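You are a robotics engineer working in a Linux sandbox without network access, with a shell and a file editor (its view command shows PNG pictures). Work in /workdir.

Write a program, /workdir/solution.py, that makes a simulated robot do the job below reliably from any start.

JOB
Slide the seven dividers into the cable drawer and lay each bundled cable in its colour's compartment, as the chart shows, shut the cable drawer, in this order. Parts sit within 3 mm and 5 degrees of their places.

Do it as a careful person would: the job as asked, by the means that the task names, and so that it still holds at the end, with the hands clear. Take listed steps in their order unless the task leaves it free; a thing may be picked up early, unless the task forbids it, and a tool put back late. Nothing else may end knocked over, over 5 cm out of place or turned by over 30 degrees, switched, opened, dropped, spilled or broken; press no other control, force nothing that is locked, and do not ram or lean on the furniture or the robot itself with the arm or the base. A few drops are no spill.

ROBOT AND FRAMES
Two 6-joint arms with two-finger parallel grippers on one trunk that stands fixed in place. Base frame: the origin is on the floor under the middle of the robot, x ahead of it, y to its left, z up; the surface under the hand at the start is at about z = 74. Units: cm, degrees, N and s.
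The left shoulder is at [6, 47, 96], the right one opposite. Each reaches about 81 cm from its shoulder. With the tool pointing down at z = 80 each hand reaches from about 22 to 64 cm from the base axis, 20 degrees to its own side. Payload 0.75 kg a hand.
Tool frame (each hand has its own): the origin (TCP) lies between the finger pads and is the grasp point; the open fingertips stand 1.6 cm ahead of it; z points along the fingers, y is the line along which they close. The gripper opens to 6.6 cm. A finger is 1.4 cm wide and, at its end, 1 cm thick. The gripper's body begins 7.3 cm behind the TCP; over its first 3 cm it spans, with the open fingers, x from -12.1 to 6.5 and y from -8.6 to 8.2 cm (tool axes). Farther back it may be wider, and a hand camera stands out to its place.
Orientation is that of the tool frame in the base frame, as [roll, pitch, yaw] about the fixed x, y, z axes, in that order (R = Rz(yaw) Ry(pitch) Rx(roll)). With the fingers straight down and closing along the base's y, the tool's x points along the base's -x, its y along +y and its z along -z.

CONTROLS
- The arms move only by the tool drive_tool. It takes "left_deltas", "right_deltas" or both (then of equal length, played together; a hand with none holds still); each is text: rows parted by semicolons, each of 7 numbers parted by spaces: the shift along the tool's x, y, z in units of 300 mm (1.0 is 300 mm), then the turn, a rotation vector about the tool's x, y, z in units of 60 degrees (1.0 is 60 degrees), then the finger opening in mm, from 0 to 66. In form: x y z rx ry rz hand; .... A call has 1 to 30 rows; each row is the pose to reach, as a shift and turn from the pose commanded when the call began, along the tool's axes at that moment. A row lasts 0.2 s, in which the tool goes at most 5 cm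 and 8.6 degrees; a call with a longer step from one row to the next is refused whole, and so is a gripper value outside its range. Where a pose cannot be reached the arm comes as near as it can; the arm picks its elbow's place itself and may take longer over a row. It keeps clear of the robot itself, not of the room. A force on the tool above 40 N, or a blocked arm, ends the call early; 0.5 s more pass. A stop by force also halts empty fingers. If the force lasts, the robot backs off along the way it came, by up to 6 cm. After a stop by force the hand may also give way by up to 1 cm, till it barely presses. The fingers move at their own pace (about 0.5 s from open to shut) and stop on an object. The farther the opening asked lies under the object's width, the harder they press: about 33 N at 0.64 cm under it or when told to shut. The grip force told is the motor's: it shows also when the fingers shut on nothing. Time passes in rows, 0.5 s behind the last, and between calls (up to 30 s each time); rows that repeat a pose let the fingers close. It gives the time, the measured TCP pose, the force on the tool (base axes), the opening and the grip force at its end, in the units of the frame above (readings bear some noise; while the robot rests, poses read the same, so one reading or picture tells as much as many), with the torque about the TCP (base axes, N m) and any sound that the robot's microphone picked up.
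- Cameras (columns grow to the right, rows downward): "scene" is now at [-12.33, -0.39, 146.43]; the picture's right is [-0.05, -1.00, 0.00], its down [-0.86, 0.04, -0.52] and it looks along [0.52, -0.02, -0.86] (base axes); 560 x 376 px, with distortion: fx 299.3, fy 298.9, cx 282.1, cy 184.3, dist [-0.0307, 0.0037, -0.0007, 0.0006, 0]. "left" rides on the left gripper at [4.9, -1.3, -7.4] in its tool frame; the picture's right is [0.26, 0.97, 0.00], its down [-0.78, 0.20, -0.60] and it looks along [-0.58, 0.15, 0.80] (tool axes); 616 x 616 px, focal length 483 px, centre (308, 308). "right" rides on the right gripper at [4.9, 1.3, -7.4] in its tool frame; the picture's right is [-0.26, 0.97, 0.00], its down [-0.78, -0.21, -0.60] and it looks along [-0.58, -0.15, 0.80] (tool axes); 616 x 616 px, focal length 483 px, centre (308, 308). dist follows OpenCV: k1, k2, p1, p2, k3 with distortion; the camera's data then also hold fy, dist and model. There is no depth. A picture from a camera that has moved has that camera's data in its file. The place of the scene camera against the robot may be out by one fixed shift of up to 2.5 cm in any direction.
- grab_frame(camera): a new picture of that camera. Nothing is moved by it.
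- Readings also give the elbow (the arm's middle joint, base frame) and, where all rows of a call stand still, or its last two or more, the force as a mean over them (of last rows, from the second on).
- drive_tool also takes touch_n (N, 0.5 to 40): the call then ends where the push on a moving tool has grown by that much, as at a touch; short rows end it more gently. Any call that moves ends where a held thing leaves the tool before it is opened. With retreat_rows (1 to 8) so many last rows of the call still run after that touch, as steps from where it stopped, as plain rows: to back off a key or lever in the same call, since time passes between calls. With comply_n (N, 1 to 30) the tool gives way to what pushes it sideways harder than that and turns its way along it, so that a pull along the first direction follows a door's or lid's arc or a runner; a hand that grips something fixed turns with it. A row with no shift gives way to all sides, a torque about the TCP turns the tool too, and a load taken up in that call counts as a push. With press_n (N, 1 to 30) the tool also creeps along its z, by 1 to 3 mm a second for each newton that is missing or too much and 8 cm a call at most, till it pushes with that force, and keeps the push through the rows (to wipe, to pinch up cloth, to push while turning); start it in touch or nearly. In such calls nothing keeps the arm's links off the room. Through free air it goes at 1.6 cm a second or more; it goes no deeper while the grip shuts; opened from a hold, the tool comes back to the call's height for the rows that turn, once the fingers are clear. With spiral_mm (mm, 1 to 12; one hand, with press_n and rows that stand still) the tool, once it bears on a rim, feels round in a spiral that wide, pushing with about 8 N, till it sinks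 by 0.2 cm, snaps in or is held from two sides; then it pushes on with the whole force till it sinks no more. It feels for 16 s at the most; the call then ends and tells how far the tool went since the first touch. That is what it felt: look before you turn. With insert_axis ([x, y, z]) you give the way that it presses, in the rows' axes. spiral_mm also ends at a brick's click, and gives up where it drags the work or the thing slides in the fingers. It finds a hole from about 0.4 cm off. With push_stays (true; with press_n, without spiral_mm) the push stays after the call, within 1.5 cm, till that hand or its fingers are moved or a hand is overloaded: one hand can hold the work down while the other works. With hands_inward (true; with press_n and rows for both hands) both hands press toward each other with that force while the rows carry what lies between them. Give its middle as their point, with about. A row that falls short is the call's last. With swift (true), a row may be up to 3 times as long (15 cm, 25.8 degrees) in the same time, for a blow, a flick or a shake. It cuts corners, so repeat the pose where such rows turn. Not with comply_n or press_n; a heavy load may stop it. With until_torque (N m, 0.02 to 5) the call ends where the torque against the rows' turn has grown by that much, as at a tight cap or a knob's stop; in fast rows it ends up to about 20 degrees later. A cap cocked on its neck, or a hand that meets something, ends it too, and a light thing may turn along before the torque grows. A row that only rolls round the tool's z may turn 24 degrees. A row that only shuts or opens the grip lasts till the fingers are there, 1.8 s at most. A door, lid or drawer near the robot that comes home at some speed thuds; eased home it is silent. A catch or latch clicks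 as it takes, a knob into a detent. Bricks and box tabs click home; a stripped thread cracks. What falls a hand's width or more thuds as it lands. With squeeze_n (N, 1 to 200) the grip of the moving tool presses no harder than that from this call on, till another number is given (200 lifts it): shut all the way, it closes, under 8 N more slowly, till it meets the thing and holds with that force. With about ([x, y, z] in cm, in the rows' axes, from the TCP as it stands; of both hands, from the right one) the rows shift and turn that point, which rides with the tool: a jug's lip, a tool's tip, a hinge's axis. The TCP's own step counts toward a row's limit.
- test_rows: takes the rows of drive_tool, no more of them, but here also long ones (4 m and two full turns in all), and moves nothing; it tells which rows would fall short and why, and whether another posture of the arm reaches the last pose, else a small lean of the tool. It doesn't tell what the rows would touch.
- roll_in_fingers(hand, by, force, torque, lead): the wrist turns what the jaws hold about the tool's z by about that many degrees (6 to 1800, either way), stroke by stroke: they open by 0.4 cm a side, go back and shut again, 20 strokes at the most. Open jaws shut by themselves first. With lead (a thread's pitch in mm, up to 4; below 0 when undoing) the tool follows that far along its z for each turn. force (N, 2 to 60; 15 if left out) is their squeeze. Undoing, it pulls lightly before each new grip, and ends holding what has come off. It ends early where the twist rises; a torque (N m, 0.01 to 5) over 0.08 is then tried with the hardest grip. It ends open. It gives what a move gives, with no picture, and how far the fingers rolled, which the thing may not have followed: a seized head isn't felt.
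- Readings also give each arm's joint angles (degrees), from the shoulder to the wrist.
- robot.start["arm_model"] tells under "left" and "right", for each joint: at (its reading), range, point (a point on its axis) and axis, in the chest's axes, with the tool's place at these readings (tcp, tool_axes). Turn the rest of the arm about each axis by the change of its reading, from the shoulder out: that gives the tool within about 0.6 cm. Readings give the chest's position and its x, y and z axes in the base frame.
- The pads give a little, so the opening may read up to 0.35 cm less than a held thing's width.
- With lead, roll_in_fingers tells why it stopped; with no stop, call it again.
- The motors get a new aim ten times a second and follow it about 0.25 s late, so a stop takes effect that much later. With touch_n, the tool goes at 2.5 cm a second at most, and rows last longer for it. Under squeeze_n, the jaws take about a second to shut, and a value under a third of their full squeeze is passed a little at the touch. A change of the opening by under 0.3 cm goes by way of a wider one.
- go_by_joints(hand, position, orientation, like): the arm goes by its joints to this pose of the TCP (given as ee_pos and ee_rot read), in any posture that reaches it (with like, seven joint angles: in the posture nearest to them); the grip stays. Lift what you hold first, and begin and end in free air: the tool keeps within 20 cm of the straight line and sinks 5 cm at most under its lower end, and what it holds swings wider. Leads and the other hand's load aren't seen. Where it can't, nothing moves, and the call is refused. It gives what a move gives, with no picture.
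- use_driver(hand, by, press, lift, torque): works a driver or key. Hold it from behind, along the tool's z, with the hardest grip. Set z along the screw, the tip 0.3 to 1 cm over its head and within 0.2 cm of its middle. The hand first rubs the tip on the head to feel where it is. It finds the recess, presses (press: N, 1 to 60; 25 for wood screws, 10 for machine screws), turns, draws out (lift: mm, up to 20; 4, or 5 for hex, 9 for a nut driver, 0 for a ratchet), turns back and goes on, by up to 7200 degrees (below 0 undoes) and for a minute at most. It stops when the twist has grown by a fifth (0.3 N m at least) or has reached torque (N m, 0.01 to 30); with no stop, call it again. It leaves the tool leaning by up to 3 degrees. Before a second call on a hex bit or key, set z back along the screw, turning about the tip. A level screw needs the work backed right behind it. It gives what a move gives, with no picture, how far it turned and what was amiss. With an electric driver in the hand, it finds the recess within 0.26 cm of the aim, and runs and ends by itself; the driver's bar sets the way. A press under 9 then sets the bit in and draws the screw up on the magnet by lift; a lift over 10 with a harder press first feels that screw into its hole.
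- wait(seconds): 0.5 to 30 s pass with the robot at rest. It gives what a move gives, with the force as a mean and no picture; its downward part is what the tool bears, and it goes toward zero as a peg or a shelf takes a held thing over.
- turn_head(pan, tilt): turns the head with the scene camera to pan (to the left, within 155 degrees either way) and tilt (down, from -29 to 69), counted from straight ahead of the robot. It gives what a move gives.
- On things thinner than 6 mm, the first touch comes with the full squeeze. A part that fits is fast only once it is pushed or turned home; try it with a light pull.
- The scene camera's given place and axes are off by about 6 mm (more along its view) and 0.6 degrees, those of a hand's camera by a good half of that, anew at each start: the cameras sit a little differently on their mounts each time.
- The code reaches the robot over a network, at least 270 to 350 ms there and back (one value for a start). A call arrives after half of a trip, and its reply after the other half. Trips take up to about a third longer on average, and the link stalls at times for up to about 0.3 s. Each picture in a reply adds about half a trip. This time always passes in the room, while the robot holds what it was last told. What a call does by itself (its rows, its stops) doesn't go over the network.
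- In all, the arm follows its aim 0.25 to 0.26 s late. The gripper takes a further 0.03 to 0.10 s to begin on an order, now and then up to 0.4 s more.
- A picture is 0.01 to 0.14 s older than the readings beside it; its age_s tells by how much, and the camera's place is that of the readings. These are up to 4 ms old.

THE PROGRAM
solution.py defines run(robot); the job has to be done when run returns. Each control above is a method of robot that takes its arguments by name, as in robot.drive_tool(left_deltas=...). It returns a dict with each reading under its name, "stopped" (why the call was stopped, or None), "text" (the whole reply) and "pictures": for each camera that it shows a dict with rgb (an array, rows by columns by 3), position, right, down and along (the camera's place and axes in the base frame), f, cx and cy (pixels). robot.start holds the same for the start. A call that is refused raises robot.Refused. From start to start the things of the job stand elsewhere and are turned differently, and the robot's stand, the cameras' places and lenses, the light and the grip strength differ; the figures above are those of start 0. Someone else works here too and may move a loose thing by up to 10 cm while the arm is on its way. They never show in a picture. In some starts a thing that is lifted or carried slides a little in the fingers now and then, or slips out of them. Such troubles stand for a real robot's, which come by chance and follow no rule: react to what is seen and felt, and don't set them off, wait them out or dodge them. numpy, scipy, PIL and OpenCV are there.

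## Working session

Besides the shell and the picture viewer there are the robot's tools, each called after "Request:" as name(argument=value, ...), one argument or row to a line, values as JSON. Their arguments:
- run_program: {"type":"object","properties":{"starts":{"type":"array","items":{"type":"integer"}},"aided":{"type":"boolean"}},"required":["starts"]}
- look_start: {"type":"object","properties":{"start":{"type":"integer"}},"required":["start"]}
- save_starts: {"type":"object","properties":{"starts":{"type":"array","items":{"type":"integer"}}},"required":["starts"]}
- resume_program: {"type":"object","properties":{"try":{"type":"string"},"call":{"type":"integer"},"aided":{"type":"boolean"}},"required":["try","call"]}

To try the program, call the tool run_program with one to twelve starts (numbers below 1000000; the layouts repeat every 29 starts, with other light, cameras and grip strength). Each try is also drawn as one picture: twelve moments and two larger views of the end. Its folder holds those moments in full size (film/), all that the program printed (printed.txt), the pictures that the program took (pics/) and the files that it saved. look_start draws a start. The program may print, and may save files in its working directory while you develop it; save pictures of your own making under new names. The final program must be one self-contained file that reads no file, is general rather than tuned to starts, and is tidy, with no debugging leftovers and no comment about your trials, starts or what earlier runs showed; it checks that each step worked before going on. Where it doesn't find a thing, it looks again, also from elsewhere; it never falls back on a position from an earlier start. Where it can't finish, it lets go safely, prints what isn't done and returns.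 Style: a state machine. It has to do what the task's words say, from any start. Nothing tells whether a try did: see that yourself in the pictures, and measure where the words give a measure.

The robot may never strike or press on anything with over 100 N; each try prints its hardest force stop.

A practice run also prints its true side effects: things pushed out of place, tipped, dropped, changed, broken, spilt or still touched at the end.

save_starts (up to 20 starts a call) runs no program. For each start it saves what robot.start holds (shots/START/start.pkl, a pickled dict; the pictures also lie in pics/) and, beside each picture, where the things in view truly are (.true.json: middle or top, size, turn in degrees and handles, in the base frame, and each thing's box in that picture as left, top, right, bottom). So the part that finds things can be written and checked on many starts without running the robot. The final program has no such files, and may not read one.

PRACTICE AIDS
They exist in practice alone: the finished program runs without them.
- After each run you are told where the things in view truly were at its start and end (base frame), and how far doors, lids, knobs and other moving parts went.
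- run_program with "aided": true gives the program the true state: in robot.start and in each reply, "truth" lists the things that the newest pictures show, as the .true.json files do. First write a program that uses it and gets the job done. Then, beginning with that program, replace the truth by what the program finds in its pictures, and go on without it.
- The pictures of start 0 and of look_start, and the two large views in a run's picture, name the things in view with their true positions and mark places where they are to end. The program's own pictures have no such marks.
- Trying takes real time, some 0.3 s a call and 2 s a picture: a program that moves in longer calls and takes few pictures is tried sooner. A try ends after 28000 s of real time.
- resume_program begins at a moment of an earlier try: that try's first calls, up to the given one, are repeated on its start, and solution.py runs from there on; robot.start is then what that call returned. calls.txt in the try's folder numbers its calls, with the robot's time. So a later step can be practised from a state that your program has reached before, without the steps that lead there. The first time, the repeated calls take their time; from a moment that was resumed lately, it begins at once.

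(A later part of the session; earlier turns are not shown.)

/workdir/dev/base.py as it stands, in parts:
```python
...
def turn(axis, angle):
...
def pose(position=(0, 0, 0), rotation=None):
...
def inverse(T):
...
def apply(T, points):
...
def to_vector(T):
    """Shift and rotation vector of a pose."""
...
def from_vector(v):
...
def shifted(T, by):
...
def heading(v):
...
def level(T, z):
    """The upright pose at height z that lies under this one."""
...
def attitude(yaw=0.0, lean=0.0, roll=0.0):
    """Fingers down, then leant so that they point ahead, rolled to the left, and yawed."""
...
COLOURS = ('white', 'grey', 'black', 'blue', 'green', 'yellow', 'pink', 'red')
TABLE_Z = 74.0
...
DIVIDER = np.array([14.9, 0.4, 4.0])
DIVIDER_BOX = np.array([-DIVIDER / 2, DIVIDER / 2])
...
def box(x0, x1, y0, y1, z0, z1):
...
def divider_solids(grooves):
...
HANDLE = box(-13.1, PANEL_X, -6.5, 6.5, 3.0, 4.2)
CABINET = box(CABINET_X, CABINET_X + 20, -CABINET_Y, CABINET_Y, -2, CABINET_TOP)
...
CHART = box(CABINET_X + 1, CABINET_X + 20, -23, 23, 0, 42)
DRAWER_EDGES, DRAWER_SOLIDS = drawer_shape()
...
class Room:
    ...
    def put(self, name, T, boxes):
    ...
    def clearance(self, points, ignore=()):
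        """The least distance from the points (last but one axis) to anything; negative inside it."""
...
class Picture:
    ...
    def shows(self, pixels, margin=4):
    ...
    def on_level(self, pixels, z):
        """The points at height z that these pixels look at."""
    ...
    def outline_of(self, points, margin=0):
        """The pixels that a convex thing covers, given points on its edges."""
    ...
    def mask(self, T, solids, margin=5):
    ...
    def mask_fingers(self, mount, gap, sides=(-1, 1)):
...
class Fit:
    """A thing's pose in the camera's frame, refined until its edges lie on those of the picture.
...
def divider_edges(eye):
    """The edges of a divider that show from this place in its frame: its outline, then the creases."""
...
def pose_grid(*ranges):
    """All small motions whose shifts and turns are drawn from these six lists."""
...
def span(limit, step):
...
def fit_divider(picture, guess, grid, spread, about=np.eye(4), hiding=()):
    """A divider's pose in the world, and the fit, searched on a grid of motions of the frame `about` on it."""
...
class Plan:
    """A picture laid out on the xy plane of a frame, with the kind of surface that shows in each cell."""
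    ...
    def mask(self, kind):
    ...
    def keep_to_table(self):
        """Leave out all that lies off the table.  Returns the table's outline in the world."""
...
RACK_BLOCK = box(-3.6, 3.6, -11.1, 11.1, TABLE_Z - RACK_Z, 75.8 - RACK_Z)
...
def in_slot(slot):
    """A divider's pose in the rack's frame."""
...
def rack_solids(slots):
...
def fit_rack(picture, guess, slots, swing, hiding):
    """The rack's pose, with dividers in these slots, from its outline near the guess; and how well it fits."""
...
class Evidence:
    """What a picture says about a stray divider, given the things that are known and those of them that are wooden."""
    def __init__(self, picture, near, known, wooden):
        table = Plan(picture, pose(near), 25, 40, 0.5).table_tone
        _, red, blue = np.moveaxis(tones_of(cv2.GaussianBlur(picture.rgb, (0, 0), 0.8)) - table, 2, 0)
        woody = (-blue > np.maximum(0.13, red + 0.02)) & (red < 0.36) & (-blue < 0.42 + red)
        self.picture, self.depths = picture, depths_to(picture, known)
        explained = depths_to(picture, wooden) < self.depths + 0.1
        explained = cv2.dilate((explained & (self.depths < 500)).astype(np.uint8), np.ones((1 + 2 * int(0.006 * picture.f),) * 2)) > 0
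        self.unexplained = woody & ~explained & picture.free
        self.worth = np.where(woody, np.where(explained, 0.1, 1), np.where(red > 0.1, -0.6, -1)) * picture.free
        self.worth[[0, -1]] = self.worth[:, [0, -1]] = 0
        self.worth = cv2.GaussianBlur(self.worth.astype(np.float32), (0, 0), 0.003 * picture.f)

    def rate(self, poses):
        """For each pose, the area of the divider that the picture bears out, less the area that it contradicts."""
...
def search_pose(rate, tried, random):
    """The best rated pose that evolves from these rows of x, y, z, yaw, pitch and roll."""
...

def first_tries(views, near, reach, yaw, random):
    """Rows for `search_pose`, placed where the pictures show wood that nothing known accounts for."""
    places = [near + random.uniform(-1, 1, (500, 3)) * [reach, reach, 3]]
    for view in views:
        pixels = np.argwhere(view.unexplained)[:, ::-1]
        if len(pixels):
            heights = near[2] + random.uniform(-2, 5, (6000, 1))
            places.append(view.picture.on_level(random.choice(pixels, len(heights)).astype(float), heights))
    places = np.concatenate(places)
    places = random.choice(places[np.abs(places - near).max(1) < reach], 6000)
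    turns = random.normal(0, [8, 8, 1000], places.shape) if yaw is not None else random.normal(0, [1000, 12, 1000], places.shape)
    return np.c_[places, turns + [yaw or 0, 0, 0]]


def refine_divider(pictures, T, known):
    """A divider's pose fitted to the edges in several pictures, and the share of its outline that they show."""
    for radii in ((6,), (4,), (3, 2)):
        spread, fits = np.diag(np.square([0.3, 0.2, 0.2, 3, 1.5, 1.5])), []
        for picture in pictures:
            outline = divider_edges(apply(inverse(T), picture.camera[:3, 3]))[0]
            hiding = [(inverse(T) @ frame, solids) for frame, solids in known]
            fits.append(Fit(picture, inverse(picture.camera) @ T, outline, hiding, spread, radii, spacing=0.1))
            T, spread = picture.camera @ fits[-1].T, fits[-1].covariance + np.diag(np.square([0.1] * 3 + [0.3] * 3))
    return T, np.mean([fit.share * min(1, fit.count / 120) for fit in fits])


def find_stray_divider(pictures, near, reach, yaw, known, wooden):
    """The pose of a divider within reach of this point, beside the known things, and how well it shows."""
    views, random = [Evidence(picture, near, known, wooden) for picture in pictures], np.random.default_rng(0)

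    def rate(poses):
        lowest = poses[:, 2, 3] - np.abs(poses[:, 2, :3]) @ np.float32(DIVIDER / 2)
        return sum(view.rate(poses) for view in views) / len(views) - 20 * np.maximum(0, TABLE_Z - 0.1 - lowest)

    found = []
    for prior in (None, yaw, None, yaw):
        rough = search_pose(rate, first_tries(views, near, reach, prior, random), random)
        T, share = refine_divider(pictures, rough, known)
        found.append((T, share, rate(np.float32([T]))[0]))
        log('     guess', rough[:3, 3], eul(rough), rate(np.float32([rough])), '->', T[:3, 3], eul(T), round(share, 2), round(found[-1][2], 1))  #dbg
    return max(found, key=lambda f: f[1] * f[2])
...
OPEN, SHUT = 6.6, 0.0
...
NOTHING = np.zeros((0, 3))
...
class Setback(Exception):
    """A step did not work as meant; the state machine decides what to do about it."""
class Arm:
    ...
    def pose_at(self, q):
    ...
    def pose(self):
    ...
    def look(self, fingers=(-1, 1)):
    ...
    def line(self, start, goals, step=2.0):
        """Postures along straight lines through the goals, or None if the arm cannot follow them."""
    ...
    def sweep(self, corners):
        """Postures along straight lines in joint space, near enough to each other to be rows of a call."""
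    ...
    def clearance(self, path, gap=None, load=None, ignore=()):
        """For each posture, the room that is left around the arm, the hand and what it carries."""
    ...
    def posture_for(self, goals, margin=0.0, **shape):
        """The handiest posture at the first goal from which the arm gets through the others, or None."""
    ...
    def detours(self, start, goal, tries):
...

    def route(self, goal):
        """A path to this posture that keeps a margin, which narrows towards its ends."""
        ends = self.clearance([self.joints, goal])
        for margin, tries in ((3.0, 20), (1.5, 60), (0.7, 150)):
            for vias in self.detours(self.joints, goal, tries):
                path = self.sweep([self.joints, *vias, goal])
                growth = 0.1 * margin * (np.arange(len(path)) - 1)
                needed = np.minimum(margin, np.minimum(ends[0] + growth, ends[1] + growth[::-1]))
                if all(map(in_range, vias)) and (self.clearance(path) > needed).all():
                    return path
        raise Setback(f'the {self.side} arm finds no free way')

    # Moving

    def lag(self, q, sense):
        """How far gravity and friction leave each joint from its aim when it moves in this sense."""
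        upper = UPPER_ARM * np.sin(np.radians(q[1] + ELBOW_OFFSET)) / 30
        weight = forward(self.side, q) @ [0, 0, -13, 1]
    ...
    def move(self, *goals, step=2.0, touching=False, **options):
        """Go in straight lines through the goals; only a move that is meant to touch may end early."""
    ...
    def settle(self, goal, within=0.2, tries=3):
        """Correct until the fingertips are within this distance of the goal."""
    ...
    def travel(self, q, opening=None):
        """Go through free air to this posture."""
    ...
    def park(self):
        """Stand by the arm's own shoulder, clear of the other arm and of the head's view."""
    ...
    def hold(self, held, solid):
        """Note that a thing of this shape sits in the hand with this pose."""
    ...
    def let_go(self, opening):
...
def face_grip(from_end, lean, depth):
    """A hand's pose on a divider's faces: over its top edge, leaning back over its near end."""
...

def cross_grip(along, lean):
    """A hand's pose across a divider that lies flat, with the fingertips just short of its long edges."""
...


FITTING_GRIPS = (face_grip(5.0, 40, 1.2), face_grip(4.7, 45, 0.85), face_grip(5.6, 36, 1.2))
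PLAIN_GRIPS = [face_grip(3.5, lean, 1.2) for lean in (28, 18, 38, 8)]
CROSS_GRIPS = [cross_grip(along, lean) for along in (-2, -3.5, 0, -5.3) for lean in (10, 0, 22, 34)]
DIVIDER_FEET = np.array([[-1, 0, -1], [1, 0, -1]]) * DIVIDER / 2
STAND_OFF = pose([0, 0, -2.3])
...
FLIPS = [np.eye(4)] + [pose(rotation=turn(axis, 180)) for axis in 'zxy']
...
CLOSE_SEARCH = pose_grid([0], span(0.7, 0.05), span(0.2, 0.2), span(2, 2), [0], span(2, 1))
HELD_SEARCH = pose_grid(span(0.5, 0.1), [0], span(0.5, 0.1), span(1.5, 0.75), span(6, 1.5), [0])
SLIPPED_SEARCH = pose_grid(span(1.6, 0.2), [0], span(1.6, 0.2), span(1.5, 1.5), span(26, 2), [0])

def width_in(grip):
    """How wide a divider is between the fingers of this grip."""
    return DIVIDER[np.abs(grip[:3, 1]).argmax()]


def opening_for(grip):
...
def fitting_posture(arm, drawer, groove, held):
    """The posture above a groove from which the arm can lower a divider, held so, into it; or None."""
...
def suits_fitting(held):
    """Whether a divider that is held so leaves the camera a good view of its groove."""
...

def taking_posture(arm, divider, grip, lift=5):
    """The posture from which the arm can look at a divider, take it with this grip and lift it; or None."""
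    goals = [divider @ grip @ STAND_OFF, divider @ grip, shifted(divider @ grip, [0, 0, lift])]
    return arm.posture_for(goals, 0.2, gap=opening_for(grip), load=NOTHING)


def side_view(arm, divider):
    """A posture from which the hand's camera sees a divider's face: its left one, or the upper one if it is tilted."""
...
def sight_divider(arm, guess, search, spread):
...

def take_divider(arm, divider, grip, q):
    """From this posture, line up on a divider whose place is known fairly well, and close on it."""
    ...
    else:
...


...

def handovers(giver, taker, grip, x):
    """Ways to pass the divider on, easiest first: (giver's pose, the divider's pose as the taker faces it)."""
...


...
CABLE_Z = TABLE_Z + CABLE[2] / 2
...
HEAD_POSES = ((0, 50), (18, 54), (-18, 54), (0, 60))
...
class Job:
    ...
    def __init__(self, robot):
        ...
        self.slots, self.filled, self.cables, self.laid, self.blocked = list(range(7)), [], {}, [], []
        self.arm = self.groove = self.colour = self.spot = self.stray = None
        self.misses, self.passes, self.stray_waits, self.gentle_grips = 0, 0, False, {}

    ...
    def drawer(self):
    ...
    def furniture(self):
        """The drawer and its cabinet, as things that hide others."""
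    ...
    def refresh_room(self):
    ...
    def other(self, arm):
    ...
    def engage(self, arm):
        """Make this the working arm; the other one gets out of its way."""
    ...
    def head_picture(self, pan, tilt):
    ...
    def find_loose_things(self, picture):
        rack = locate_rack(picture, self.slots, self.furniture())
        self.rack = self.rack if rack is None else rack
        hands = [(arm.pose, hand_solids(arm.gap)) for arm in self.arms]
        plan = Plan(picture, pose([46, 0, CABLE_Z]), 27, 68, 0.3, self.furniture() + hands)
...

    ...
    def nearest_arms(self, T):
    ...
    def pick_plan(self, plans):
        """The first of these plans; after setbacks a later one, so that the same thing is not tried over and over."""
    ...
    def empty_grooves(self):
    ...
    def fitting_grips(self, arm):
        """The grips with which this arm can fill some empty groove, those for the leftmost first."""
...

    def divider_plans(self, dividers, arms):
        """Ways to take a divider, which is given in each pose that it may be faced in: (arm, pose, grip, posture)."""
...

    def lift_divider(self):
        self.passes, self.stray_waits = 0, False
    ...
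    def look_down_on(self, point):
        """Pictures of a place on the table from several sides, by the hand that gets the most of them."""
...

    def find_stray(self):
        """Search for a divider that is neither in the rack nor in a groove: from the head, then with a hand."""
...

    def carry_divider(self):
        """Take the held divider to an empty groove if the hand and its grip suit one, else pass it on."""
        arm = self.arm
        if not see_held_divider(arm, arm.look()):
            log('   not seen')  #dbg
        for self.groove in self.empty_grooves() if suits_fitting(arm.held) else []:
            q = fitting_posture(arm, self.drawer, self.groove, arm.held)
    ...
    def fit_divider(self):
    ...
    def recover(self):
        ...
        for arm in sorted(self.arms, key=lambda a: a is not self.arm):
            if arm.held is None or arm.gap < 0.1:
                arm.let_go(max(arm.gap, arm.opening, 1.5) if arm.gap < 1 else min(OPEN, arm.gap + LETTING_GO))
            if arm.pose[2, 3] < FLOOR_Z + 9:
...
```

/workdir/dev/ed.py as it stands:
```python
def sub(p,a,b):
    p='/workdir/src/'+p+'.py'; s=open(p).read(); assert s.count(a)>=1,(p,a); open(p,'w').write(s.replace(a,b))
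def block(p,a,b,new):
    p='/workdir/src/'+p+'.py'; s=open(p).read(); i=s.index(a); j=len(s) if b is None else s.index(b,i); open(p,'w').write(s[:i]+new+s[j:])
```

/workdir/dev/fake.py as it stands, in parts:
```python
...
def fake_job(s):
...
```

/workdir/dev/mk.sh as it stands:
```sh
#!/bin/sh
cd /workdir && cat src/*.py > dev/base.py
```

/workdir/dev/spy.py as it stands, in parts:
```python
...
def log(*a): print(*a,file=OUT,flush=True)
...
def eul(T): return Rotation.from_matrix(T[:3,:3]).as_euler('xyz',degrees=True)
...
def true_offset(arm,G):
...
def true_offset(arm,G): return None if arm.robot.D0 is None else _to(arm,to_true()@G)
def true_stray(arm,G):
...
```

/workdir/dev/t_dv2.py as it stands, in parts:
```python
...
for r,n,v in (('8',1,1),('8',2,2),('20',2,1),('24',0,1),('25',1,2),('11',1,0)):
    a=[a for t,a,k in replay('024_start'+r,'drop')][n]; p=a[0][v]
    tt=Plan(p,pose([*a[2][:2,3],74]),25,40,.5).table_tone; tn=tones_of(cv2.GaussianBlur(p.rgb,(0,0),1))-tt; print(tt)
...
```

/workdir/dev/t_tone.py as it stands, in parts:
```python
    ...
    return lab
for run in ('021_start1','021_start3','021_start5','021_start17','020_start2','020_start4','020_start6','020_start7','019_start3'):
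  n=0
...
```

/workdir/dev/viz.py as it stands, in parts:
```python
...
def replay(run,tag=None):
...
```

View /workdir/dev/v.png

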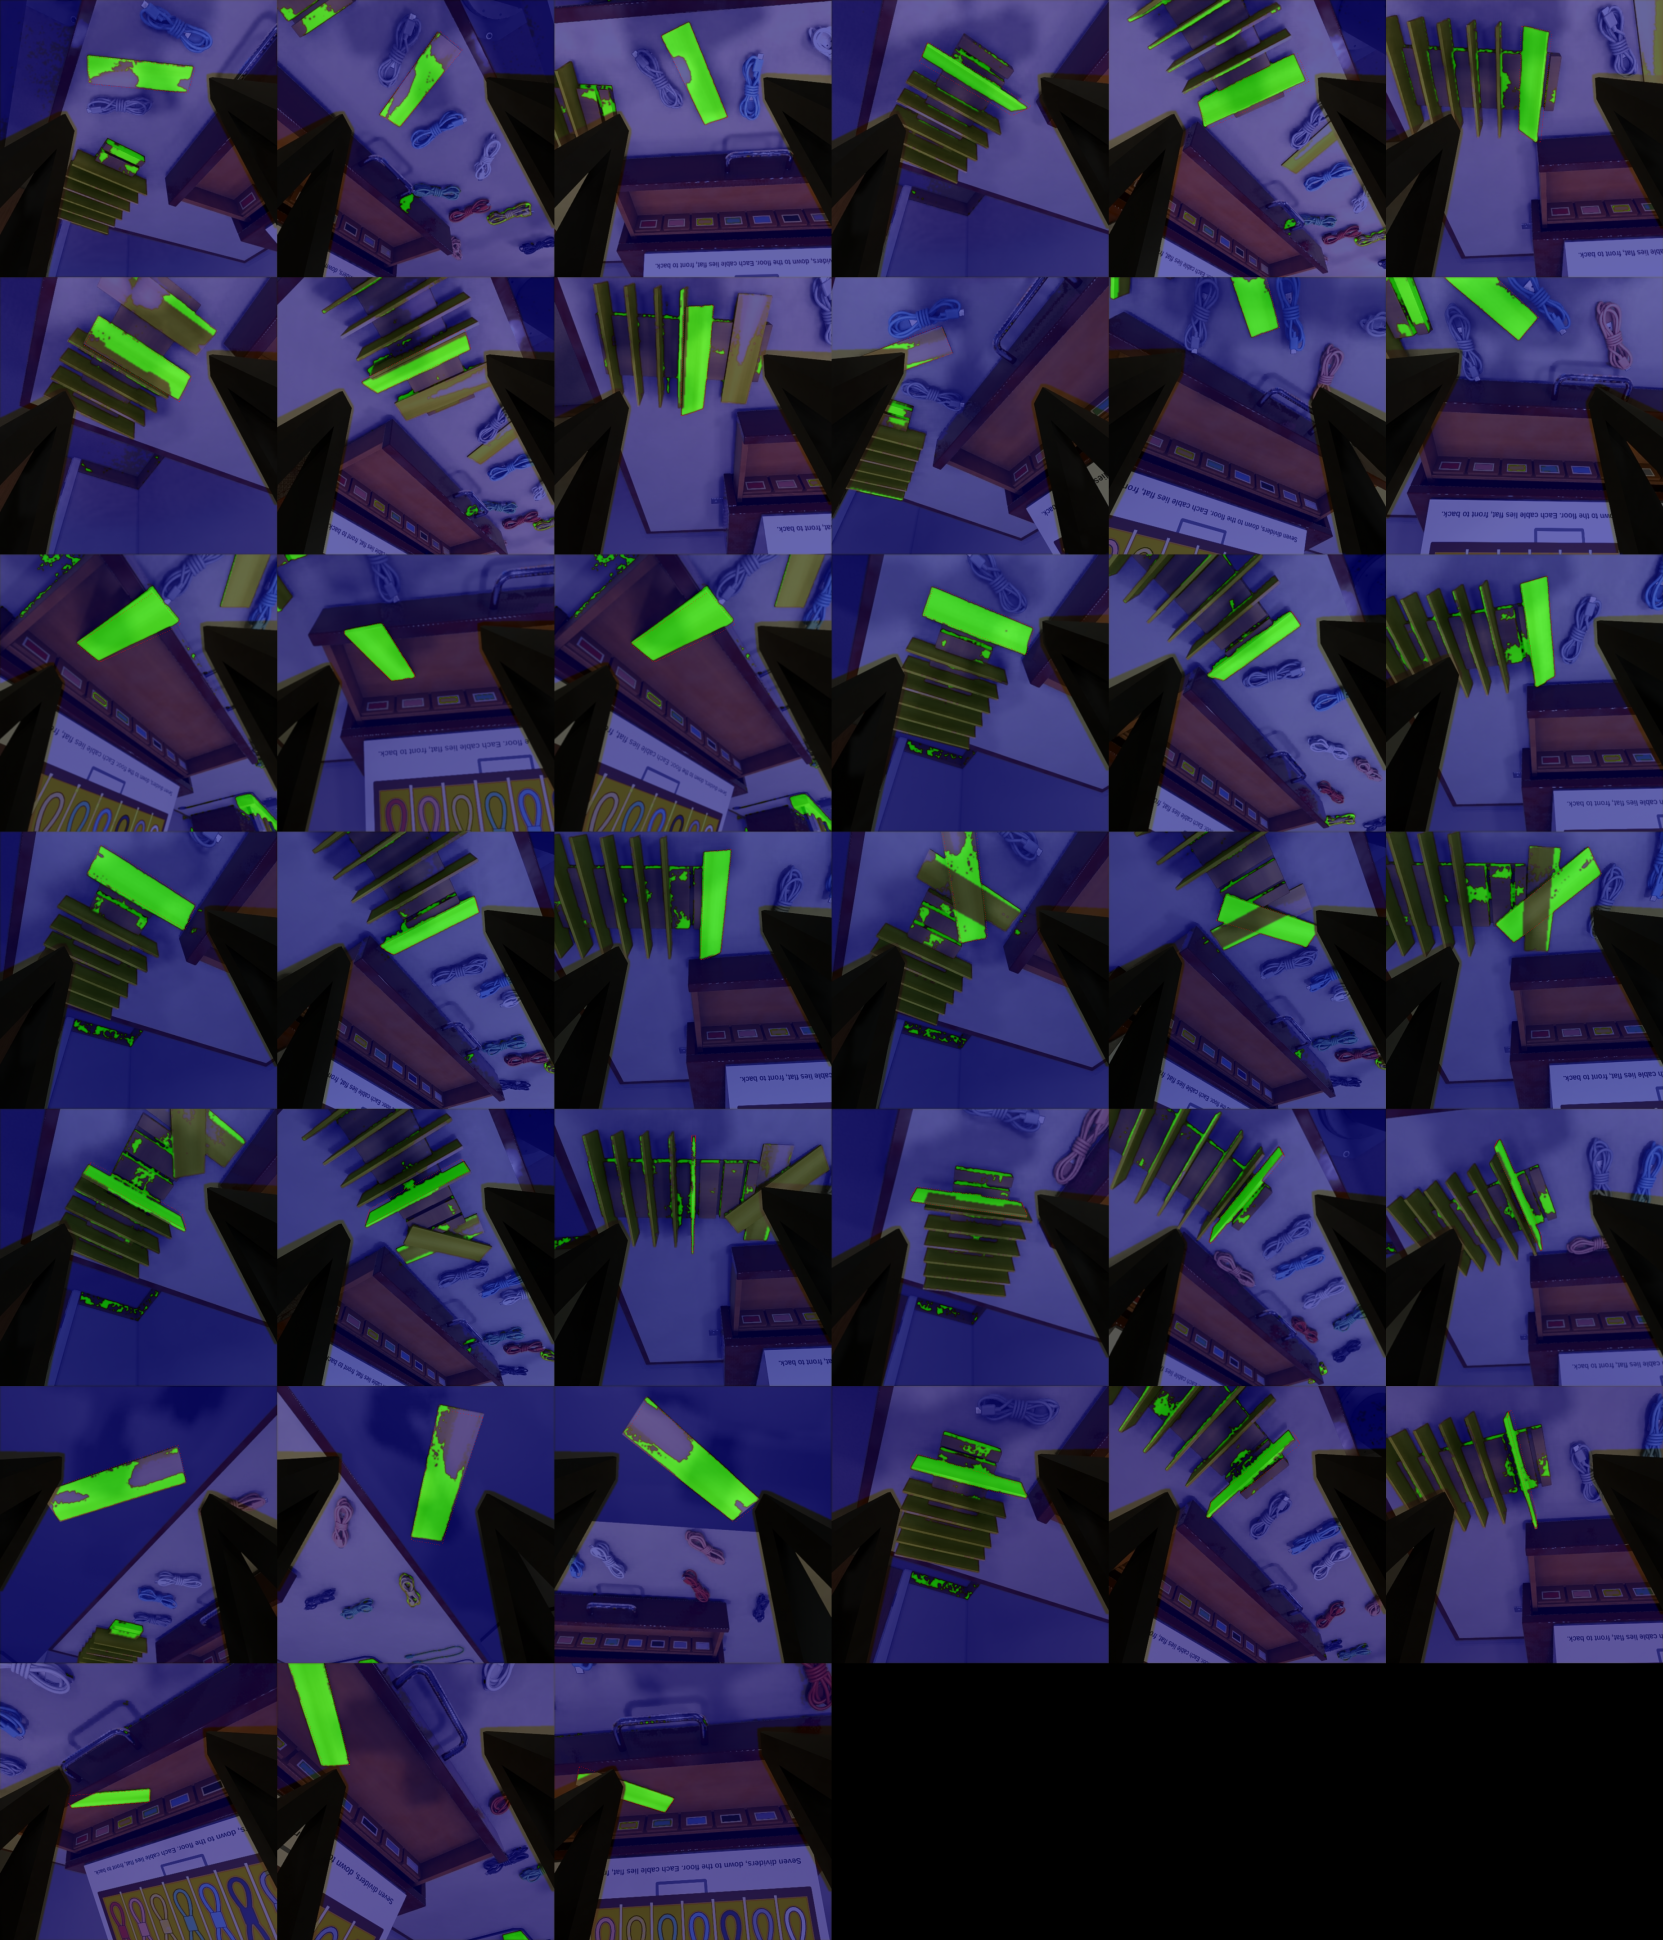

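```bash
cd /workdir; cat > /tmp/e4.py <<'EOF'
import sys; sys.path.insert(0,'/workdir/dev')
from ed import *
sub('f_zzz_stray',"woody = (-blue > np.maximum(0.13, red + 0.02)) & (red < 0.36) & (-blue < 0.42 + red)","woody = (red - blue > 0.15) & (red < 0.36) & (-blue > red + np.clip(0.4 * red - 0.06, -0.02, 0.04)) & (-blue < red + 0.42)")
block('f_zzz_stray','def refine_divider','def find_stray_divider','''def refine_divider(pictures, T, known):
    """A divider's pose fitted to the edges in several pictures, and the fits."""
    for radii in ((5,), (3, 2)):
        spread, fits = np.diag(np.square([0.3, 0.2, 0.2, 3, 1.5, 1.5])), []
        for picture in pictures:
            edges = np.concatenate(divider_edges(apply(inverse(T), picture.camera[:3, 3])))
            hiding = [(inverse(T) @ frame, solids) for frame, solids in known]
            fits.append(Fit(picture, inverse(picture.camera) @ T, edges, hiding, spread, radii, spacing=0.2))
            T, spread = picture.camera @ fits[-1].T, fits[-1].covariance + np.diag(np.square([0.1] * 3 + [0.3] * 3))
    return T, fits


''')
block('f_zzz_stray','    found = []',None,'''    rough = np.array([search_pose(rate, first_tries(views, near, reach, prior, random), random) for prior in (None, yaw) * 2])
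    best, most = None, 0
    for seed in rough[rate(np.float32(rough)).argmax()] @ pose_grid([0], span(0.3, 0.3), span(0.6, 0.6), span(10, 10), [0], [0]):
        T, fits = refine_divider(pictures, seed, known)
        area, share = rate(np.float32([T]))[0], np.mean([fit.share for fit in fits])
        merit = sum(fit.count for fit in fits) * share * (area + 10)
        log('     guess', T[:3, 3], eul(T), round(share, 2), round(area, 1), round(merit))  #dbg
        if merit > most:
            best, most = (T, share, area), merit
    return best


''')
EOF
python3 /tmp/e4.py; sh dev/mk.sh; python3 dev/t_st.py n
```

```text
8/0 [29.86 -6.33 74.36] [ -93.   -0. -160.] share 0.88 area 45.8 err [ 0.12 -0.02 -0.16] 8
8/1 [ 33.31 -23.1   77.63] [ 40.  -0. 173.] share 0.87 area 35.6 err [ 0.34  0.03 -0.53] 8
8/2 [ 34.25 -28.99  77.03] [57. -0. -7.] share 0.75 area 36.9 err [ 0.09  0.02 -0.23] 8
11/0 [35.57 -1.36 74.39] [-92.   1.  54.] share 0.91 area 31.7 err [ 0.13 -0.13 -0.19] 8
11/1 [52.69 -3.95 79.79] [  86.  -26. -169.] share 0.64 area 30.5 err [ 0.31 -0.08 -0.19] 5
13/0 [ 41.44 -34.05  75.35] [-125.   -0.    5.] share 0.76 area 46.5 err [ 0.05  0.12 -0.05] 8
20/0 [ 39.81 -13.78  75.38] [-59.   0. 175.] share 0.80 area 47.0 err [ 0.04 -0.07 -0.18] 8
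20/1 [ 38.56 -12.18  75.58] [ 87.  -8. -56.] share 0.85 area 37.6 err [-0.02 -0.08 -0.08] 8
20/2 [ 37.78 -23.57  77.95] [-180.    0.  175.] share 0.83 area 17.4 err [-0.   -0.1  -0.15] 7
24/0 [ 40.75 -14.48  77.72] [-180.   -0.   17.] share 0.92 area 14.7 err [-0.04 -0.06  0.08] 8
25/0 [ 9.86  8.33 83.41] [84. -1. 54.] share 0.67 area 53.0 err [ 0.12 -0.14  0.09] 7
25/1 [ 36.39 -31.03  77.79] [180.  -1.  10.] share 0.89 area 20.0 err [ 0.02 -0.05  0.01] 7
25/2 [ 55.68 -14.1   76.26] [  91.   -0. -122.] share 0.78 area 33.5 err [ 0.11 -0.07 -0.26] 6
```

```bash
cd /workdir; cat > dev/t_rt.py <<'EOF'
import sys,time; sys.path.insert(0,'/workdir/dev')
from fake import *
for s in range(int(sys.argv[1]),29,2):
    j=fake_job(s); o=[]; t0=time.time(); front=j.drawer[0,3]-34.8
    for a in j.arms: a.edge=front
    j.room.edge=front
    def go(arm,q):
        P=np.array([(arm.pose_at(p)@arm.held)[:3,3] for p in arm.route(q)]); arm.joints=q
        return f'[{P[:,0].min()-front:.0f},{P[:,2].max()-74:.0f},{len(P)}]'
    for slot in range(7):
        j.slots=list(range(slot,7)); j.refresh_room(); d=j.rack@in_slot(slot)
        arm,d,g,q=next(j.divider_plans([d],j.nearest_arms(d)),None)
        arm.joints=arm.line(q,[d@g,shifted(d@g,[0,0,5])])[-1]; arm.hold(inverse(g),DIVIDER_BOX); arm.gap=.3; t=''; j.slots.pop(0); j.refresh_room()
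        for _ in range(3):
            k,q=next(((k,q) for k in j.empty_grooves() if suits_fitting(arm.held) for q in [fitting_posture(arm,j.drawer,k,arm.held)] if q is not None),(None,None))
            if k is not None: t+=go(arm,q); j.filled.append(k); break
            tk=j.other(arm); g=next(j.fitting_grips(tk),PLAIN_GRIPS[0])
            for n,(giving,place) in enumerate(handovers(arm,tk,g,j.drawer[0,3]-21)):
                q=arm.posture_for([giving,giving@pose([0,0,-7])],1.5)
                if q is not None and taking_posture(tk,place,g,0) is not None and side_view(tk,place) is not None: break
            t+=go(arm,q)+'>'; arm.held=None; arm.load=NOTHING; arm=tk; arm.joints=arm.line(taking_posture(tk,place,g,0),[place@g])[-1]; arm.hold(inverse(g),DIVIDER_BOX); arm.gap=.3
        arm.held=None; arm.load=NOTHING; o.append(t)
    print(s,*o,round(time.time()-t0),flush=True)
EOF
(python3 dev/t_rt.py 0 > /tmp/p0 & python3 dev/t_rt.py 1 > /tmp/p1; wait); sort -n /tmp/p0 /tmp/p1
```

```text
0 [16,17,22] [17,16,18] [19,29,17] [21,14,9] [22,15,9] [18,19,36]>[18,19,16] [18,19,30]>[18,18,17] 8
1 [22,19,35] [21,18,29] [20,36,24] [19,31,22] [18,21,19] [14,19,20]>[15,15,4]>[19,21,16] [14,21,25]>[13,23,31]>[19,22,16] 17
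2 [17,18,27] [18,17,23] [19,29,19] [20,20,14] [20,14,12] [14,22,30]>[15,28,20] [14,16,26]>[13,22,24] 10
3 [14,24,25] [15,22,21] [13,13,15]>[15,21,16] [14,14,15]>[15,20,16] [14,14,15]>[15,19,16] [14,14,15]>[15,19,16] [14,16,19]>[15,18,17] 5
4 [13,21,22] [13,21,19] [14,21,17] [15,31,17] [15,32,15] [14,18,18]>[14,18,17] [14,18,24]>[14,18,17] 4
5 [4,29,20] [17,18,12] [13,19,18]>[15,21,16] [13,19,18]>[15,20,16] [13,19,18]>[15,19,16] [13,19,18]>[15,19,16] [12,12,15]>[15,18,17] 5
6 [14,24,25] [15,23,22] [13,13,15]>[15,21,16] [13,13,15]>[15,20,16] [14,14,15]>[15,19,16] [14,14,15]>[15,19,16] [14,16,18]>[15,18,17] 5
7 [-9,27,32] [16,17,23] [17,31,19] [18,30,17] [19,14,12] [14,22,30]>[15,28,20] [14,16,26]>[13,22,24] 10
8 [6,29,19] [16,16,12] [17,31,24] [15,19,18]>[18,20,16] [15,19,18]>[18,19,16] [14,13,15]>[18,18,16] [15,14,28]>[18,18,17] 7
9 [20,32,28] [19,18,26] [20,31,23] [19,31,21] [19,21,18] [14,20,29]>[15,28,20] [18,19,21]>[18,18,17] 7
10 [12,14,15]>[18,20,16] [12,14,15]>[18,19,16] [-6,25,27] [16,25,23] [19,29,15] [18,17,17]>[18,18,16] [14,19,25]>[13,22,25] 8
11 [4,31,21] [18,45,30] [15,12,15]>[19,21,16] [16,19,19]>[18,20,16] [14,17,29]>[15,28,17] [14,17,29]>[15,27,18] [14,17,29]>[15,26,18] 6
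12 [18,16,19] [19,16,15] [22,17,11] [23,16,10] [23,24,14] [14,17,30]>[14,18,17] [14,24,30]>[14,18,17] 13
13 [19,16,22] [18,16,19] [20,20,13] [21,14,9] [21,15,9] [14,16,29]>[14,18,17] [14,16,29]>[14,18,17] 12
14 [17,18,29] [17,17,24] [17,17,22] [18,31,20] [18,21,16] [18,19,20]>[18,19,16] [18,19,18]>[18,18,17] 11
15 [12,13,15]>[19,21,16] [15,31,28] [-15,28,32] [13,14,16]>[18,20,16] [18,19,19]>[18,20,16] [14,17,27]>[15,27,18] [14,17,27]>[15,26,18] 6
16 [13,19,19]>[18,19,16] [15,30,26] [16,17,22] [-17,40,35] [18,16,20] [19,22,15] [18,19,23]>[18,18,17] 8
17 [21,16,16] [20,19,28] [19,27,27] [18,33,25] [17,23,22] [15,19,19]>[18,19,16] [13,15,28]>[18,18,17] 6
18 [15,18,28] [-22,42,39] [16,30,21] [10,24,23] [18,31,16] [18,19,19]>[18,19,16] [14,20,27]>[13,22,24] 8
19 [20,14,9] [9,28,18] [19,28,13] [17,26,22]>[18,20,16] [17,26,22]>[18,19,16] [16,26,22]>[18,18,16] [16,26,23]>[18,18,17] 5
20 [4,30,21] [17,16,13] [19,18,12] [14,17,32]>[15,19,17] [14,17,32]>[15,18,16] [14,17,32]>[15,27,18] [14,17,32]>[15,26,18] 5
21 [13,19,18]>[18,19,16] [13,19,19]>[18,18,17] [14,21,33]>[18,17,17] [14,23,20]>[15,15,4]>[18,18,17] [14,23,22]>[15,15,4]>[18,19,16] [14,21,22]>[13,23,31]>[18,19,16] [18,14,11] 11
22 [17,19,30] [17,18,25] [18,35,21] [18,31,21] [18,21,16] [18,19,21]>[18,19,16] [18,19,18]>[18,18,17] 6
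23 [-14,29,34] [19,30,22] [20,38,27] [18,19,19]>[18,20,16] [18,19,20]>[18,19,16] [14,19,26]>[15,27,20] [18,16,17]>[18,18,17] 6
24 [-18,33,37] [10,25,23] [-4,21,22]>[15,21,16] [14,19,19]>[15,20,16] [14,19,19]>[15,19,16] [14,19,19]>[15,19,16] [14,16,17]>[15,18,17] 6
25 [-10,27,32] [16,17,23] [17,12,22] [19,28,18] [19,20,12] [14,19,26]>[15,28,20] [14,16,26]>[13,22,24] 10
26 [15,32,27] [-13,27,33] [15,25,28] [15,13,15]>[18,20,16] [16,19,30]>[18,19,16] [14,19,27]>[15,27,20] [14,20,27]>[13,22,25] 7
27 [17,16,19] [16,20,20] [20,18,12] [22,17,11] [23,16,10] [14,22,29]>[14,18,17] [14,19,34]>[14,18,17] 10
28 [17,16,21] [19,16,18] [21,20,12] [21,12,11] [23,21,13] [18,40,38]>[18,19,16] [18,22,36]>[18,18,17] 8
```

```bash
cd /workdir; cat > /tmp/e5.py <<'EOF'
import sys; sys.path.insert(0,'/workdir/dev')
from ed import *
block('g_arm','    def route(self, goal)','    # Moving','''    def free_paths(self, goal):
        """Paths to this posture that keep a margin, which narrows towards their ends."""
        ends = self.clearance([self.joints, goal])
        for margin, tries in ((3.0, 20), (1.5, 60), (0.7, 150)):
            for vias in self.detours(self.joints, goal, tries):
                path = self.sweep([self.joints, *vias, goal])
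                growth = 0.1 * margin * (np.arange(len(path)) - 1)
                needed = np.minimum(margin, np.minimum(ends[0] + growth, ends[1] + growth[::-1]))
                if all(map(in_range, vias)) and (self.clearance(path) > needed).all():
                    yield path

    def swing(self, path):
        """How far a path swings the hand's load back towards the robot, or high above the table."""
        x, _, z = np.array([(self.pose_at(q) @ self.held)[:3, 3] for q in path]).T
        return max(0, min(x[0], x[-1], 33) - x.min() - 2) + max(0, z.max() - max(z[0], z[-1], 102) - 2) / 2

    def route(self, goal):
        """A free path to this posture; with a load, one that swings it as little as can be found."""
        options = []
        for path in itertools.islice(self.free_paths(goal), 20):
            options.append((0 if self.held is None else self.swing(path), path))
            if options[-1][0] == 0:
                break
        if not options:
            raise Setback(f'the {self.side} arm finds no free way')
        return min(options, key=lambda option: option[0])[1]

''')
block('h_dividers','def cross_grip','FITTING_GRIPS','''def cross_grips(divider):
    """Poses of the hand astride a divider that lies or leans, with the fingertips just above its lower edge."""
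    along = divider[:3, 0]
    aside = np.cross([0, 0, 1], along) / np.hypot(*along[:2])
    level_frame = pose(rotation=divider[:3, :3].T @ np.c_[along, aside, np.cross(along, aside)])
    height = 0.5 - abs(level_frame[2, 2]) * DIVIDER[2] / 2
    places = itertools.product((8, 0, 20, 32), (-3, -1.5, -5.3, 0)) if abs(level_frame[2, 2]) < 0.8 else ()
    return [level_frame @ pose([x, 0, height], attitude(0, lean)) for lean, x in places]


''')
sub('h_dividers','''PLAIN_GRIPS = [face_grip(3.5, lean, 1.2) for lean in (28, 18, 38, 8)]
CROSS_GRIPS = [cross_grip(along, lean) for along in (-2, -3.5, 0, -5.3) for lean in (10, 0, 22, 34)]
''','''PLAIN_GRIPS = [face_grip(3.5, lean, depth) for depth in (1.2, 0.7) for lean in (28, 18, 38, 8)]
''')
sub('h_dividers','''SLIPPED_SEARCH =''','''ROLLED_SEARCH = pose_grid(span(0.8, 0.4), [0], span(1.2, 0.2), span(32, 4), span(9, 3), [0])
SLIPPED_SEARCH =''')
sub('h_dividers',"return DIVIDER[np.abs(grip[:3, 1]).argmax()]","return np.abs(grip[:3, 1]) @ DIVIDER")
sub('h_dividers','''def taking_posture(arm, divider, grip, lift=5):''','''def taking_posture(arm, divider, grip, lift=5, ignore=()):''')
sub('h_dividers',"gap=opening_for(grip), load=NOTHING)\n\n\ndef side_view","gap=opening_for(grip), load=NOTHING, ignore=ignore)\n\n\ndef side_view")
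block('h_dividers','def take_divider','def handovers','''def pinch(arm, divider, grip):
    """Line up on a divider by sight and close on its faces.  Returns its pose in the hand."""
    divider = sight_divider(arm, divider, CLOSE_SEARCH, [0.05, 1, 0.1, 1, 0.2, 1.5])
    arm.move(divider @ grip @ STAND_OFF, divider @ grip, step=0.6)
    arm.settle(divider @ grip, 0.2, 2)
    log('   hand', to_vector(inverse(divider @ grip) @ arm.pose))  #dbg
    arm.grip(SHUT)
    return from_vector(to_vector(inverse(arm.pose) @ divider @ grip) * [1, 0, 1, 0, 1, 0]) @ inverse(grip)


def straddle(arm, divider, grip):
    """Feel for what a divider lies on and close on its edges, which may tip it up.  Returns its pose in the hand."""
    arm.move(divider @ grip, step=0.6, touching=True)
    arm.move(shifted(divider @ grip, [0, 0, -1.1]), step=0.2, touching=True)
    log('   hand', to_vector(inverse(divider @ grip) @ arm.pose), arm.force)  #dbg
    arm.move(arm.pose, touching=True)
    arm.grip(SHUT)
    held = pose(to_vector(inverse(arm.pose) @ divider @ grip)[:3] * [1, 0, 1]) @ inverse(grip)
    if arm.gap < width_in(grip) - 0.6:
        slope = np.degrees(np.arccos([abs(grip[2, 1]), max(arm.gap - 0.3, 0) / DIVIDER[2]]))
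        rise = np.diff(np.sin(np.radians(slope)))[0] * DIVIDER[2] / 2
        tipping = np.sign(divider[2, 1] * divider[2, 2]) * (slope[1] - slope[0])
        held = pose(rise * arm.pose[2, :3]) @ held @ pose(rotation=turn('x', -tipping))
    return held


def take_divider(arm, divider, grip, q):
    """From this posture, take hold of a divider whose place is known fairly well."""
    arm.travel(q, opening_for(grip))
    held = (pinch if width_in(grip) < 1 else straddle)(arm, divider, grip)
    log('   gap', arm.gap, width_in(grip))  #dbg
    if not 0.1 < arm.gap < (0.7 if width_in(grip) < 1 else DIVIDER[2] + 0.4):
        raise Setback('the fingers missed the divider')
    arm.hold(held, DIVIDER_BOX)


def see_held_divider(arm, picture, hiding=()):
    """Note where the divider now sits in the hand, as the picture shows it.  Returns whether it shows."""
    hand = inverse(arm.held)
    picture.mask_fingers(arm.mount, arm.gap, (-arm.sign,) if arm.gap < 1 else (-1, 1))
    for T, solids in hiding:
        picture.mask(T, solids)
    searches = [(HELD_SEARCH, hand, 1.5, 0.6), (SLIPPED_SEARCH, hand, 1.5, 0.72)]
    if arm.gap > 1:
        searches.insert(0, (ROLLED_SEARCH, pose([hand[0, 3], 0, 0], turn('x', heading(hand[1:3, 1]))), 6, 0.6))
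    for search, about, roll, least in searches:
        divider, fit = fit_divider(picture, arm.pose @ arm.held, search, [1, 0.05, 1, roll, 3, 0.4], about)
        log('     held', to_vector(inverse(arm.pose) @ divider @ hand), fit.count, round(fit.share, 2))  #dbg
        if fit.count > 60 and fit.share > least:
            arm.hold(inverse(arm.pose) @ divider, DIVIDER_BOX)
            return True
    return False


''')
block('j_job','    def divider_plans','    def lift_divider','''    def divider_plans(self, dividers, arms, movable=()):
        """Ways to take a divider, which is given in each pose that it may be faced in: (arm, pose, grip, posture).

        Those that may brush the movable things come last."""
        for ignore, arm in itertools.product(((), movable) if movable else [()], arms):
            face_grips = [*itertools.islice(self.fitting_grips(arm), 2), *PLAIN_GRIPS]
            ways = [(divider, grip) for grip in face_grips for divider in dividers if (divider @ grip)[2, 2] < -0.6]
            ways += [way for pair in zip(*([(d, grip) for grip in cross_grips(d)] for d in dividers[:2])) for way in pair]
            for divider, grip in ways:
                q = taking_posture(arm, divider, grip, ignore=ignore)
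                if q is not None:
                    yield arm, divider, grip, q

    def take_divider(self):
        """Find the leftmost divider in the rack and close on it; if it is not there twice, count it as a stray."""
        divider = self.rack @ in_slot(self.slots[0])
        arms = self.nearest_arms(divider)
        arm = self.engage(next(self.divider_plans([divider], arms, ['stray']), arms)[0])
        arm.travel(side_view(arm, divider), OPEN)
        rack, score = fit_rack(arm.look(), self.rack, self.slots, 8, self.furniture())
        log('  rack', self.slots[0], to_vector(inverse(self.rack) @ rack)[[0, 1, 5]], round(float(score), 2), 'true', true_offset(arm, rack @ in_slot(self.slots[0])))  #dbg
        if score < 0.3 or np.linalg.norm((rack - self.rack)[:3, 3]) > 2:
            raise Setback('the rack is not where it was')
        self.rack = rack
        self.refresh_room()
        plan = self.pick_plan(self.divider_plans([rack @ in_slot(self.slots[0])], [arm], ['stray']))
        if plan is None:
            raise Setback('the next divider is out of reach')
        try:
            take_divider(*plan)
        except Setback:
            if self.misses:
                self.last_seen = rack @ in_slot(self.slots.pop(0))
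            raise
        self.slots.pop(0)
        return self.lift_divider

''')
block('j_job','    def find_stray(self)','    def carry_divider','''    def stray_places(self):
        """Where to look for a missing divider: where it was last seen, where the head sees spare wood, and elsewhere."""
        yield self.last_seen
        for arm in self.arms:
            arm.park()
        picture = self.head_picture(*HEAD_POSES[0])
        picture.free &= picture.outline_of(np.c_[self.table, np.full(len(self.table), TABLE_Z)])
        yield search_divider([picture], pose([45, 0, TABLE_Z + 2]), 60, *self.known_things())[0]
        yield from (self.rack, self.drawer @ pose([0, 12, 0]), self.drawer @ pose([0, -12, 0]))

    def known_things(self):
        """All that may hide a stray divider, and those of these things that could be taken for one."""
        wooden = [(self.rack, rack_solids(self.slots)[1:]), (self.drawer, divider_solids(self.filled)), (self.open_drawer, [CHART])]
        return wooden + self.furniture() + [(self.rack, [RACK_BLOCK])], wooden

    def find_stray(self):
        """Search for a divider that is neither in the rack nor in a groove."""
        self.stray = None
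        for place in self.stray_places():
            place = level(place, TABLE_Z + 2)
            self.room.put('stray', place, [box(-8, 8, -8, 8, 0, 6)])
            pictures = self.look_down_on(place[:3, 3])
            self.stray = find_stray_divider(pictures, place, *self.known_things()) if len(pictures) > 1 else None
            if self.stray is not None:
                log('  STRAY', self.robot.n, self.stray[:3, 3], eul(self.stray), 'true', true_stray(self.arm, self.stray))  #dbg
                self.last_seen = self.stray
                return self.take_stray
        self.stray_waits = True
        raise Setback('a divider is missing')

    def take_stray(self):
        """Take hold of the stray divider; if the fingers find no room round it, empty the rack further first."""
        self.refresh_room()
        faced = [self.stray @ flip for flip in FLIPS]
        plan = self.pick_plan(self.divider_plans(faced, self.nearest_arms(self.stray), COLOURS))
        if plan is None:
            self.stray_waits = True
            if self.slots:
                return self.choose
            raise Setback('the fingers find no room round the dropped divider')
        log('  stray grip', plan[0].side, to_vector(plan[2]), width_in(plan[2]))  #dbg
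        self.engage(plan[0])
        take_divider(*plan)
        self.stray = None
        return self.lift_divider

''')
sub('j_job',"self.arm = self.groove = self.colour = self.spot = self.stray = None","self.arm = self.groove = self.colour = self.spot = self.stray = self.last_seen = None")
sub('j_job','''        arm = self.arm
        arm.let_go(2.0)
''','''        arm = self.arm
        self.last_seen = arm.pose @ arm.held
        arm.let_go(2.0)
''')
sub('j_job','''            if arm.held is None or arm.gap < 0.1:
''','''            self.last_seen = self.last_seen if arm.held is None else arm.pose @ arm.held
            if arm.held is None or arm.gap < 0.1:
''')
sub('j_job','''        self.rack = self.rack if rack is None else rack
''','''        if rack is not None and (self.rack is None or np.abs(rack - self.rack)[:2, [0, 3]].dot([14, 1]).max() > 1.5):
            self.rack = rack
''')
block('f_zzz_stray','def first_tries',None,'''def first_tries(views, near, reach, spin, random):
    """Rows for `search_pose`, placed where the pictures show wood that nothing known accounts for."""
    places = [near[:3, 3] + random.uniform(-1, 1, (500, 3)) * [reach, reach, 3]]
    for view in views:
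        pixels = np.argwhere(view.unexplained)[:, ::-1]
        if len(pixels):
            heights = near[2, 3] + random.uniform(-2, 5, (6000, 1))
            places.append(view.picture.on_level(random.choice(pixels, len(heights)).astype(float), heights))
    places = np.concatenate(places)
    places = random.choice(places[np.abs(places - near[:3, 3]).max(1) < reach], 6000)
    return np.c_[places, random.normal([heading(near[:3, 0]), 0, 0], [spin, 10, 360], places.shape)]


def search_divider(pictures, near, reach, known, wooden):
    """The rough pose of a stray divider within reach of this pose, and the function that rates such poses."""
    views, random = [Evidence(picture, near[:3, 3], known, wooden) for picture in pictures], np.random.default_rng(0)

    def rate(poses):
        poses = np.float32(poses)
        lowest = poses[:, 2, 3] - np.abs(poses[:, 2, :3]) @ np.float32(DIVIDER / 2)
        return sum(view.rate(poses) for view in views) / len(views) - 20 * np.abs(lowest - np.clip(lowest, TABLE_Z - 0.1, 82))

    found = np.array([search_pose(rate, first_tries(views, near, reach, spin, random), random) for spin in (8, 360) * 2])
    return found[rate(found).argmax()], rate


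def refine_divider(pictures, T, known):
    """A divider's pose fitted to the edges in several pictures, and the fits."""
    for radii in ((5,), (3, 2)):
        spread, fits = np.diag(np.square([0.3, 0.2, 0.2, 3, 1.5, 1.5])), []
        for picture in pictures:
            edges = np.concatenate(divider_edges(apply(inverse(T), picture.camera[:3, 3])))
            hiding = [(inverse(T) @ frame, solids) for frame, solids in known]
            fits.append(Fit(picture, inverse(picture.camera) @ T, edges, hiding, spread, radii, spacing=0.2))
            T, spread = picture.camera @ fits[-1].T, fits[-1].covariance + np.diag(np.square([0.1] * 3 + [0.3] * 3))
    return T, fits


def find_stray_divider(pictures, near, known, wooden):
    """The pose of a divider that shows near this pose, beside the known things; or None."""
    rough, rate = search_divider(pictures, near, 16, known, wooden)
    best, most = None, 0
    for seed in rough @ pose_grid([0], span(0.3, 0.3), span(0.6, 0.6), span(10, 10), [0], [0]):
        T, fits = refine_divider(pictures, seed, known)
        area, share = rate([T])[0], np.mean([fit.share for fit in fits])
        merit = sum(fit.count for fit in fits) * share * (area + 10)
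        if merit > most and share > 0.5 and area > 5:
            best, most = T, merit
            log('     guess', T[:3, 3], eul(T), round(share, 2), round(area, 1), round(merit))  #dbg
    return best


''')
EOF
python3 /tmp/e5.py; sh dev/mk.sh; cat > dev/t_st.py <<'EOF'
import sys,time; sys.path.insert(0,'/workdir/dev')
from viz import *
base.eul=lambda T: Rotation.from_matrix(T[:3,:3]).as_euler('xyz',degrees=True).round()
base.log=print
n=0
for t,a,k in replay('021_start17','find_stray_divider'):
    pics,near,reach,known=a
    if len(pics)<2: continue
    n+=1
    if n>3: break
    t0=time.time(); R=known[0][0]; D=known[1][0]; wooden=[(R,rack_solids(range(1,7))[1:]),(D,[CHART])]; known=wooden+[(R,[RACK_BLOCK]),(D,DRAWER_SOLIDS+[HANDLE,CABINET])]
    T=find_stray_divider(pics,pose([*near[:2],76],R[:3,:3]),known,wooden); print(near,None if T is None else to_vector(inverse(R@in_slot(0))@T),time.time()-t0)
for r in ('8','11','13','20','24'):
    pics,head,lost,R,slots,D,TT=next(replay('024_start'+r,'drop'))[1]
    wooden=[(R,rack_solids(slots)[1:]),(D,[CHART])]; known=wooden+[(R,[RACK_BLOCK]),(D,DRAWER_SOLIDS+[HANDLE,CABINET])]
    tb=Plan(head,pose([46,0,CABLE_Z]),27,68,.3,[(D,DRAWER_SOLIDS+[HANDLE,CABINET,CHART])]).keep_to_table(); head.free&=head.outline_of(np.c_[tb,np.full(len(tb),TABLE_Z)])
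    T,rate=search_divider([head],pose([45,0,76]),60,known,wooden); print(r,T[:3,3],rate([T]))
EOF
python3 dev/t_st.py; (python3 dev/t_rt.py 0 > /tmp/p0 & python3 dev/t_rt.py 1 > /tmp/p1; wait); sort -n /tmp/p0 /tmp/p1 | grep -E "\[(-|[0-9],)|,[34][0-9],"
```

```text
     guess [ 40.22 -31.73  76.53] [-171.   -3.  -27.] 0.72 17.7 7624
     guess [ 40.02 -31.93  76.03] [-175.   -1.  -26.] 0.74 16.8 7666
     guess [ 39.95 -32.06  76.2 ] [171.   0. -25.] 0.75 19.2 9069
[ 36.33 -40.83  76.6 ] [ -0.79  -0.02  -0.4  171.25   1.02  -0.01] 6.340363264083862
[55.04  5.37 77.8 ] None 4.816070318222046
     guess [ 39.97 -31.99  76.55] [-180.   -0.  -26.] 0.95 21.0 15953
[ 36.43 -40.69  76.6 ] [  -0.43    0.07   -0.05 -179.84   -0.73   -0.59] 5.896200656890869
8 [29.78 -6.15 74.38] [39.88]
11 [35.44 -1.51 74.4 ] [40.37]
13 [ 41.46 -34.56  75.03] [45.15]
20 [ 39.73 -14.14  75.19] [46.5]
24 [ 39.42 -12.23  78.5 ] [18.08]
5 [17,28,19] [17,30,14] [13,19,18]>[15,21,16] [13,19,18]>[15,20,16] [13,19,18]>[15,19,16] [13,19,18]>[15,19,16] [12,12,15]>[15,18,17] 5
23 [18,17,26] [19,30,22] [20,27,22] [18,19,19]>[18,20,16] [18,19,20]>[18,19,16] [14,19,26]>[15,27,20] [18,16,17]>[18,18,17] 11
26 [14,19,28] [15,30,24] [16,21,20] [15,13,15]>[18,20,16] [16,19,30]>[18,19,16] [14,19,27]>[15,27,20] [14,20,27]>[13,22,25] 14
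```

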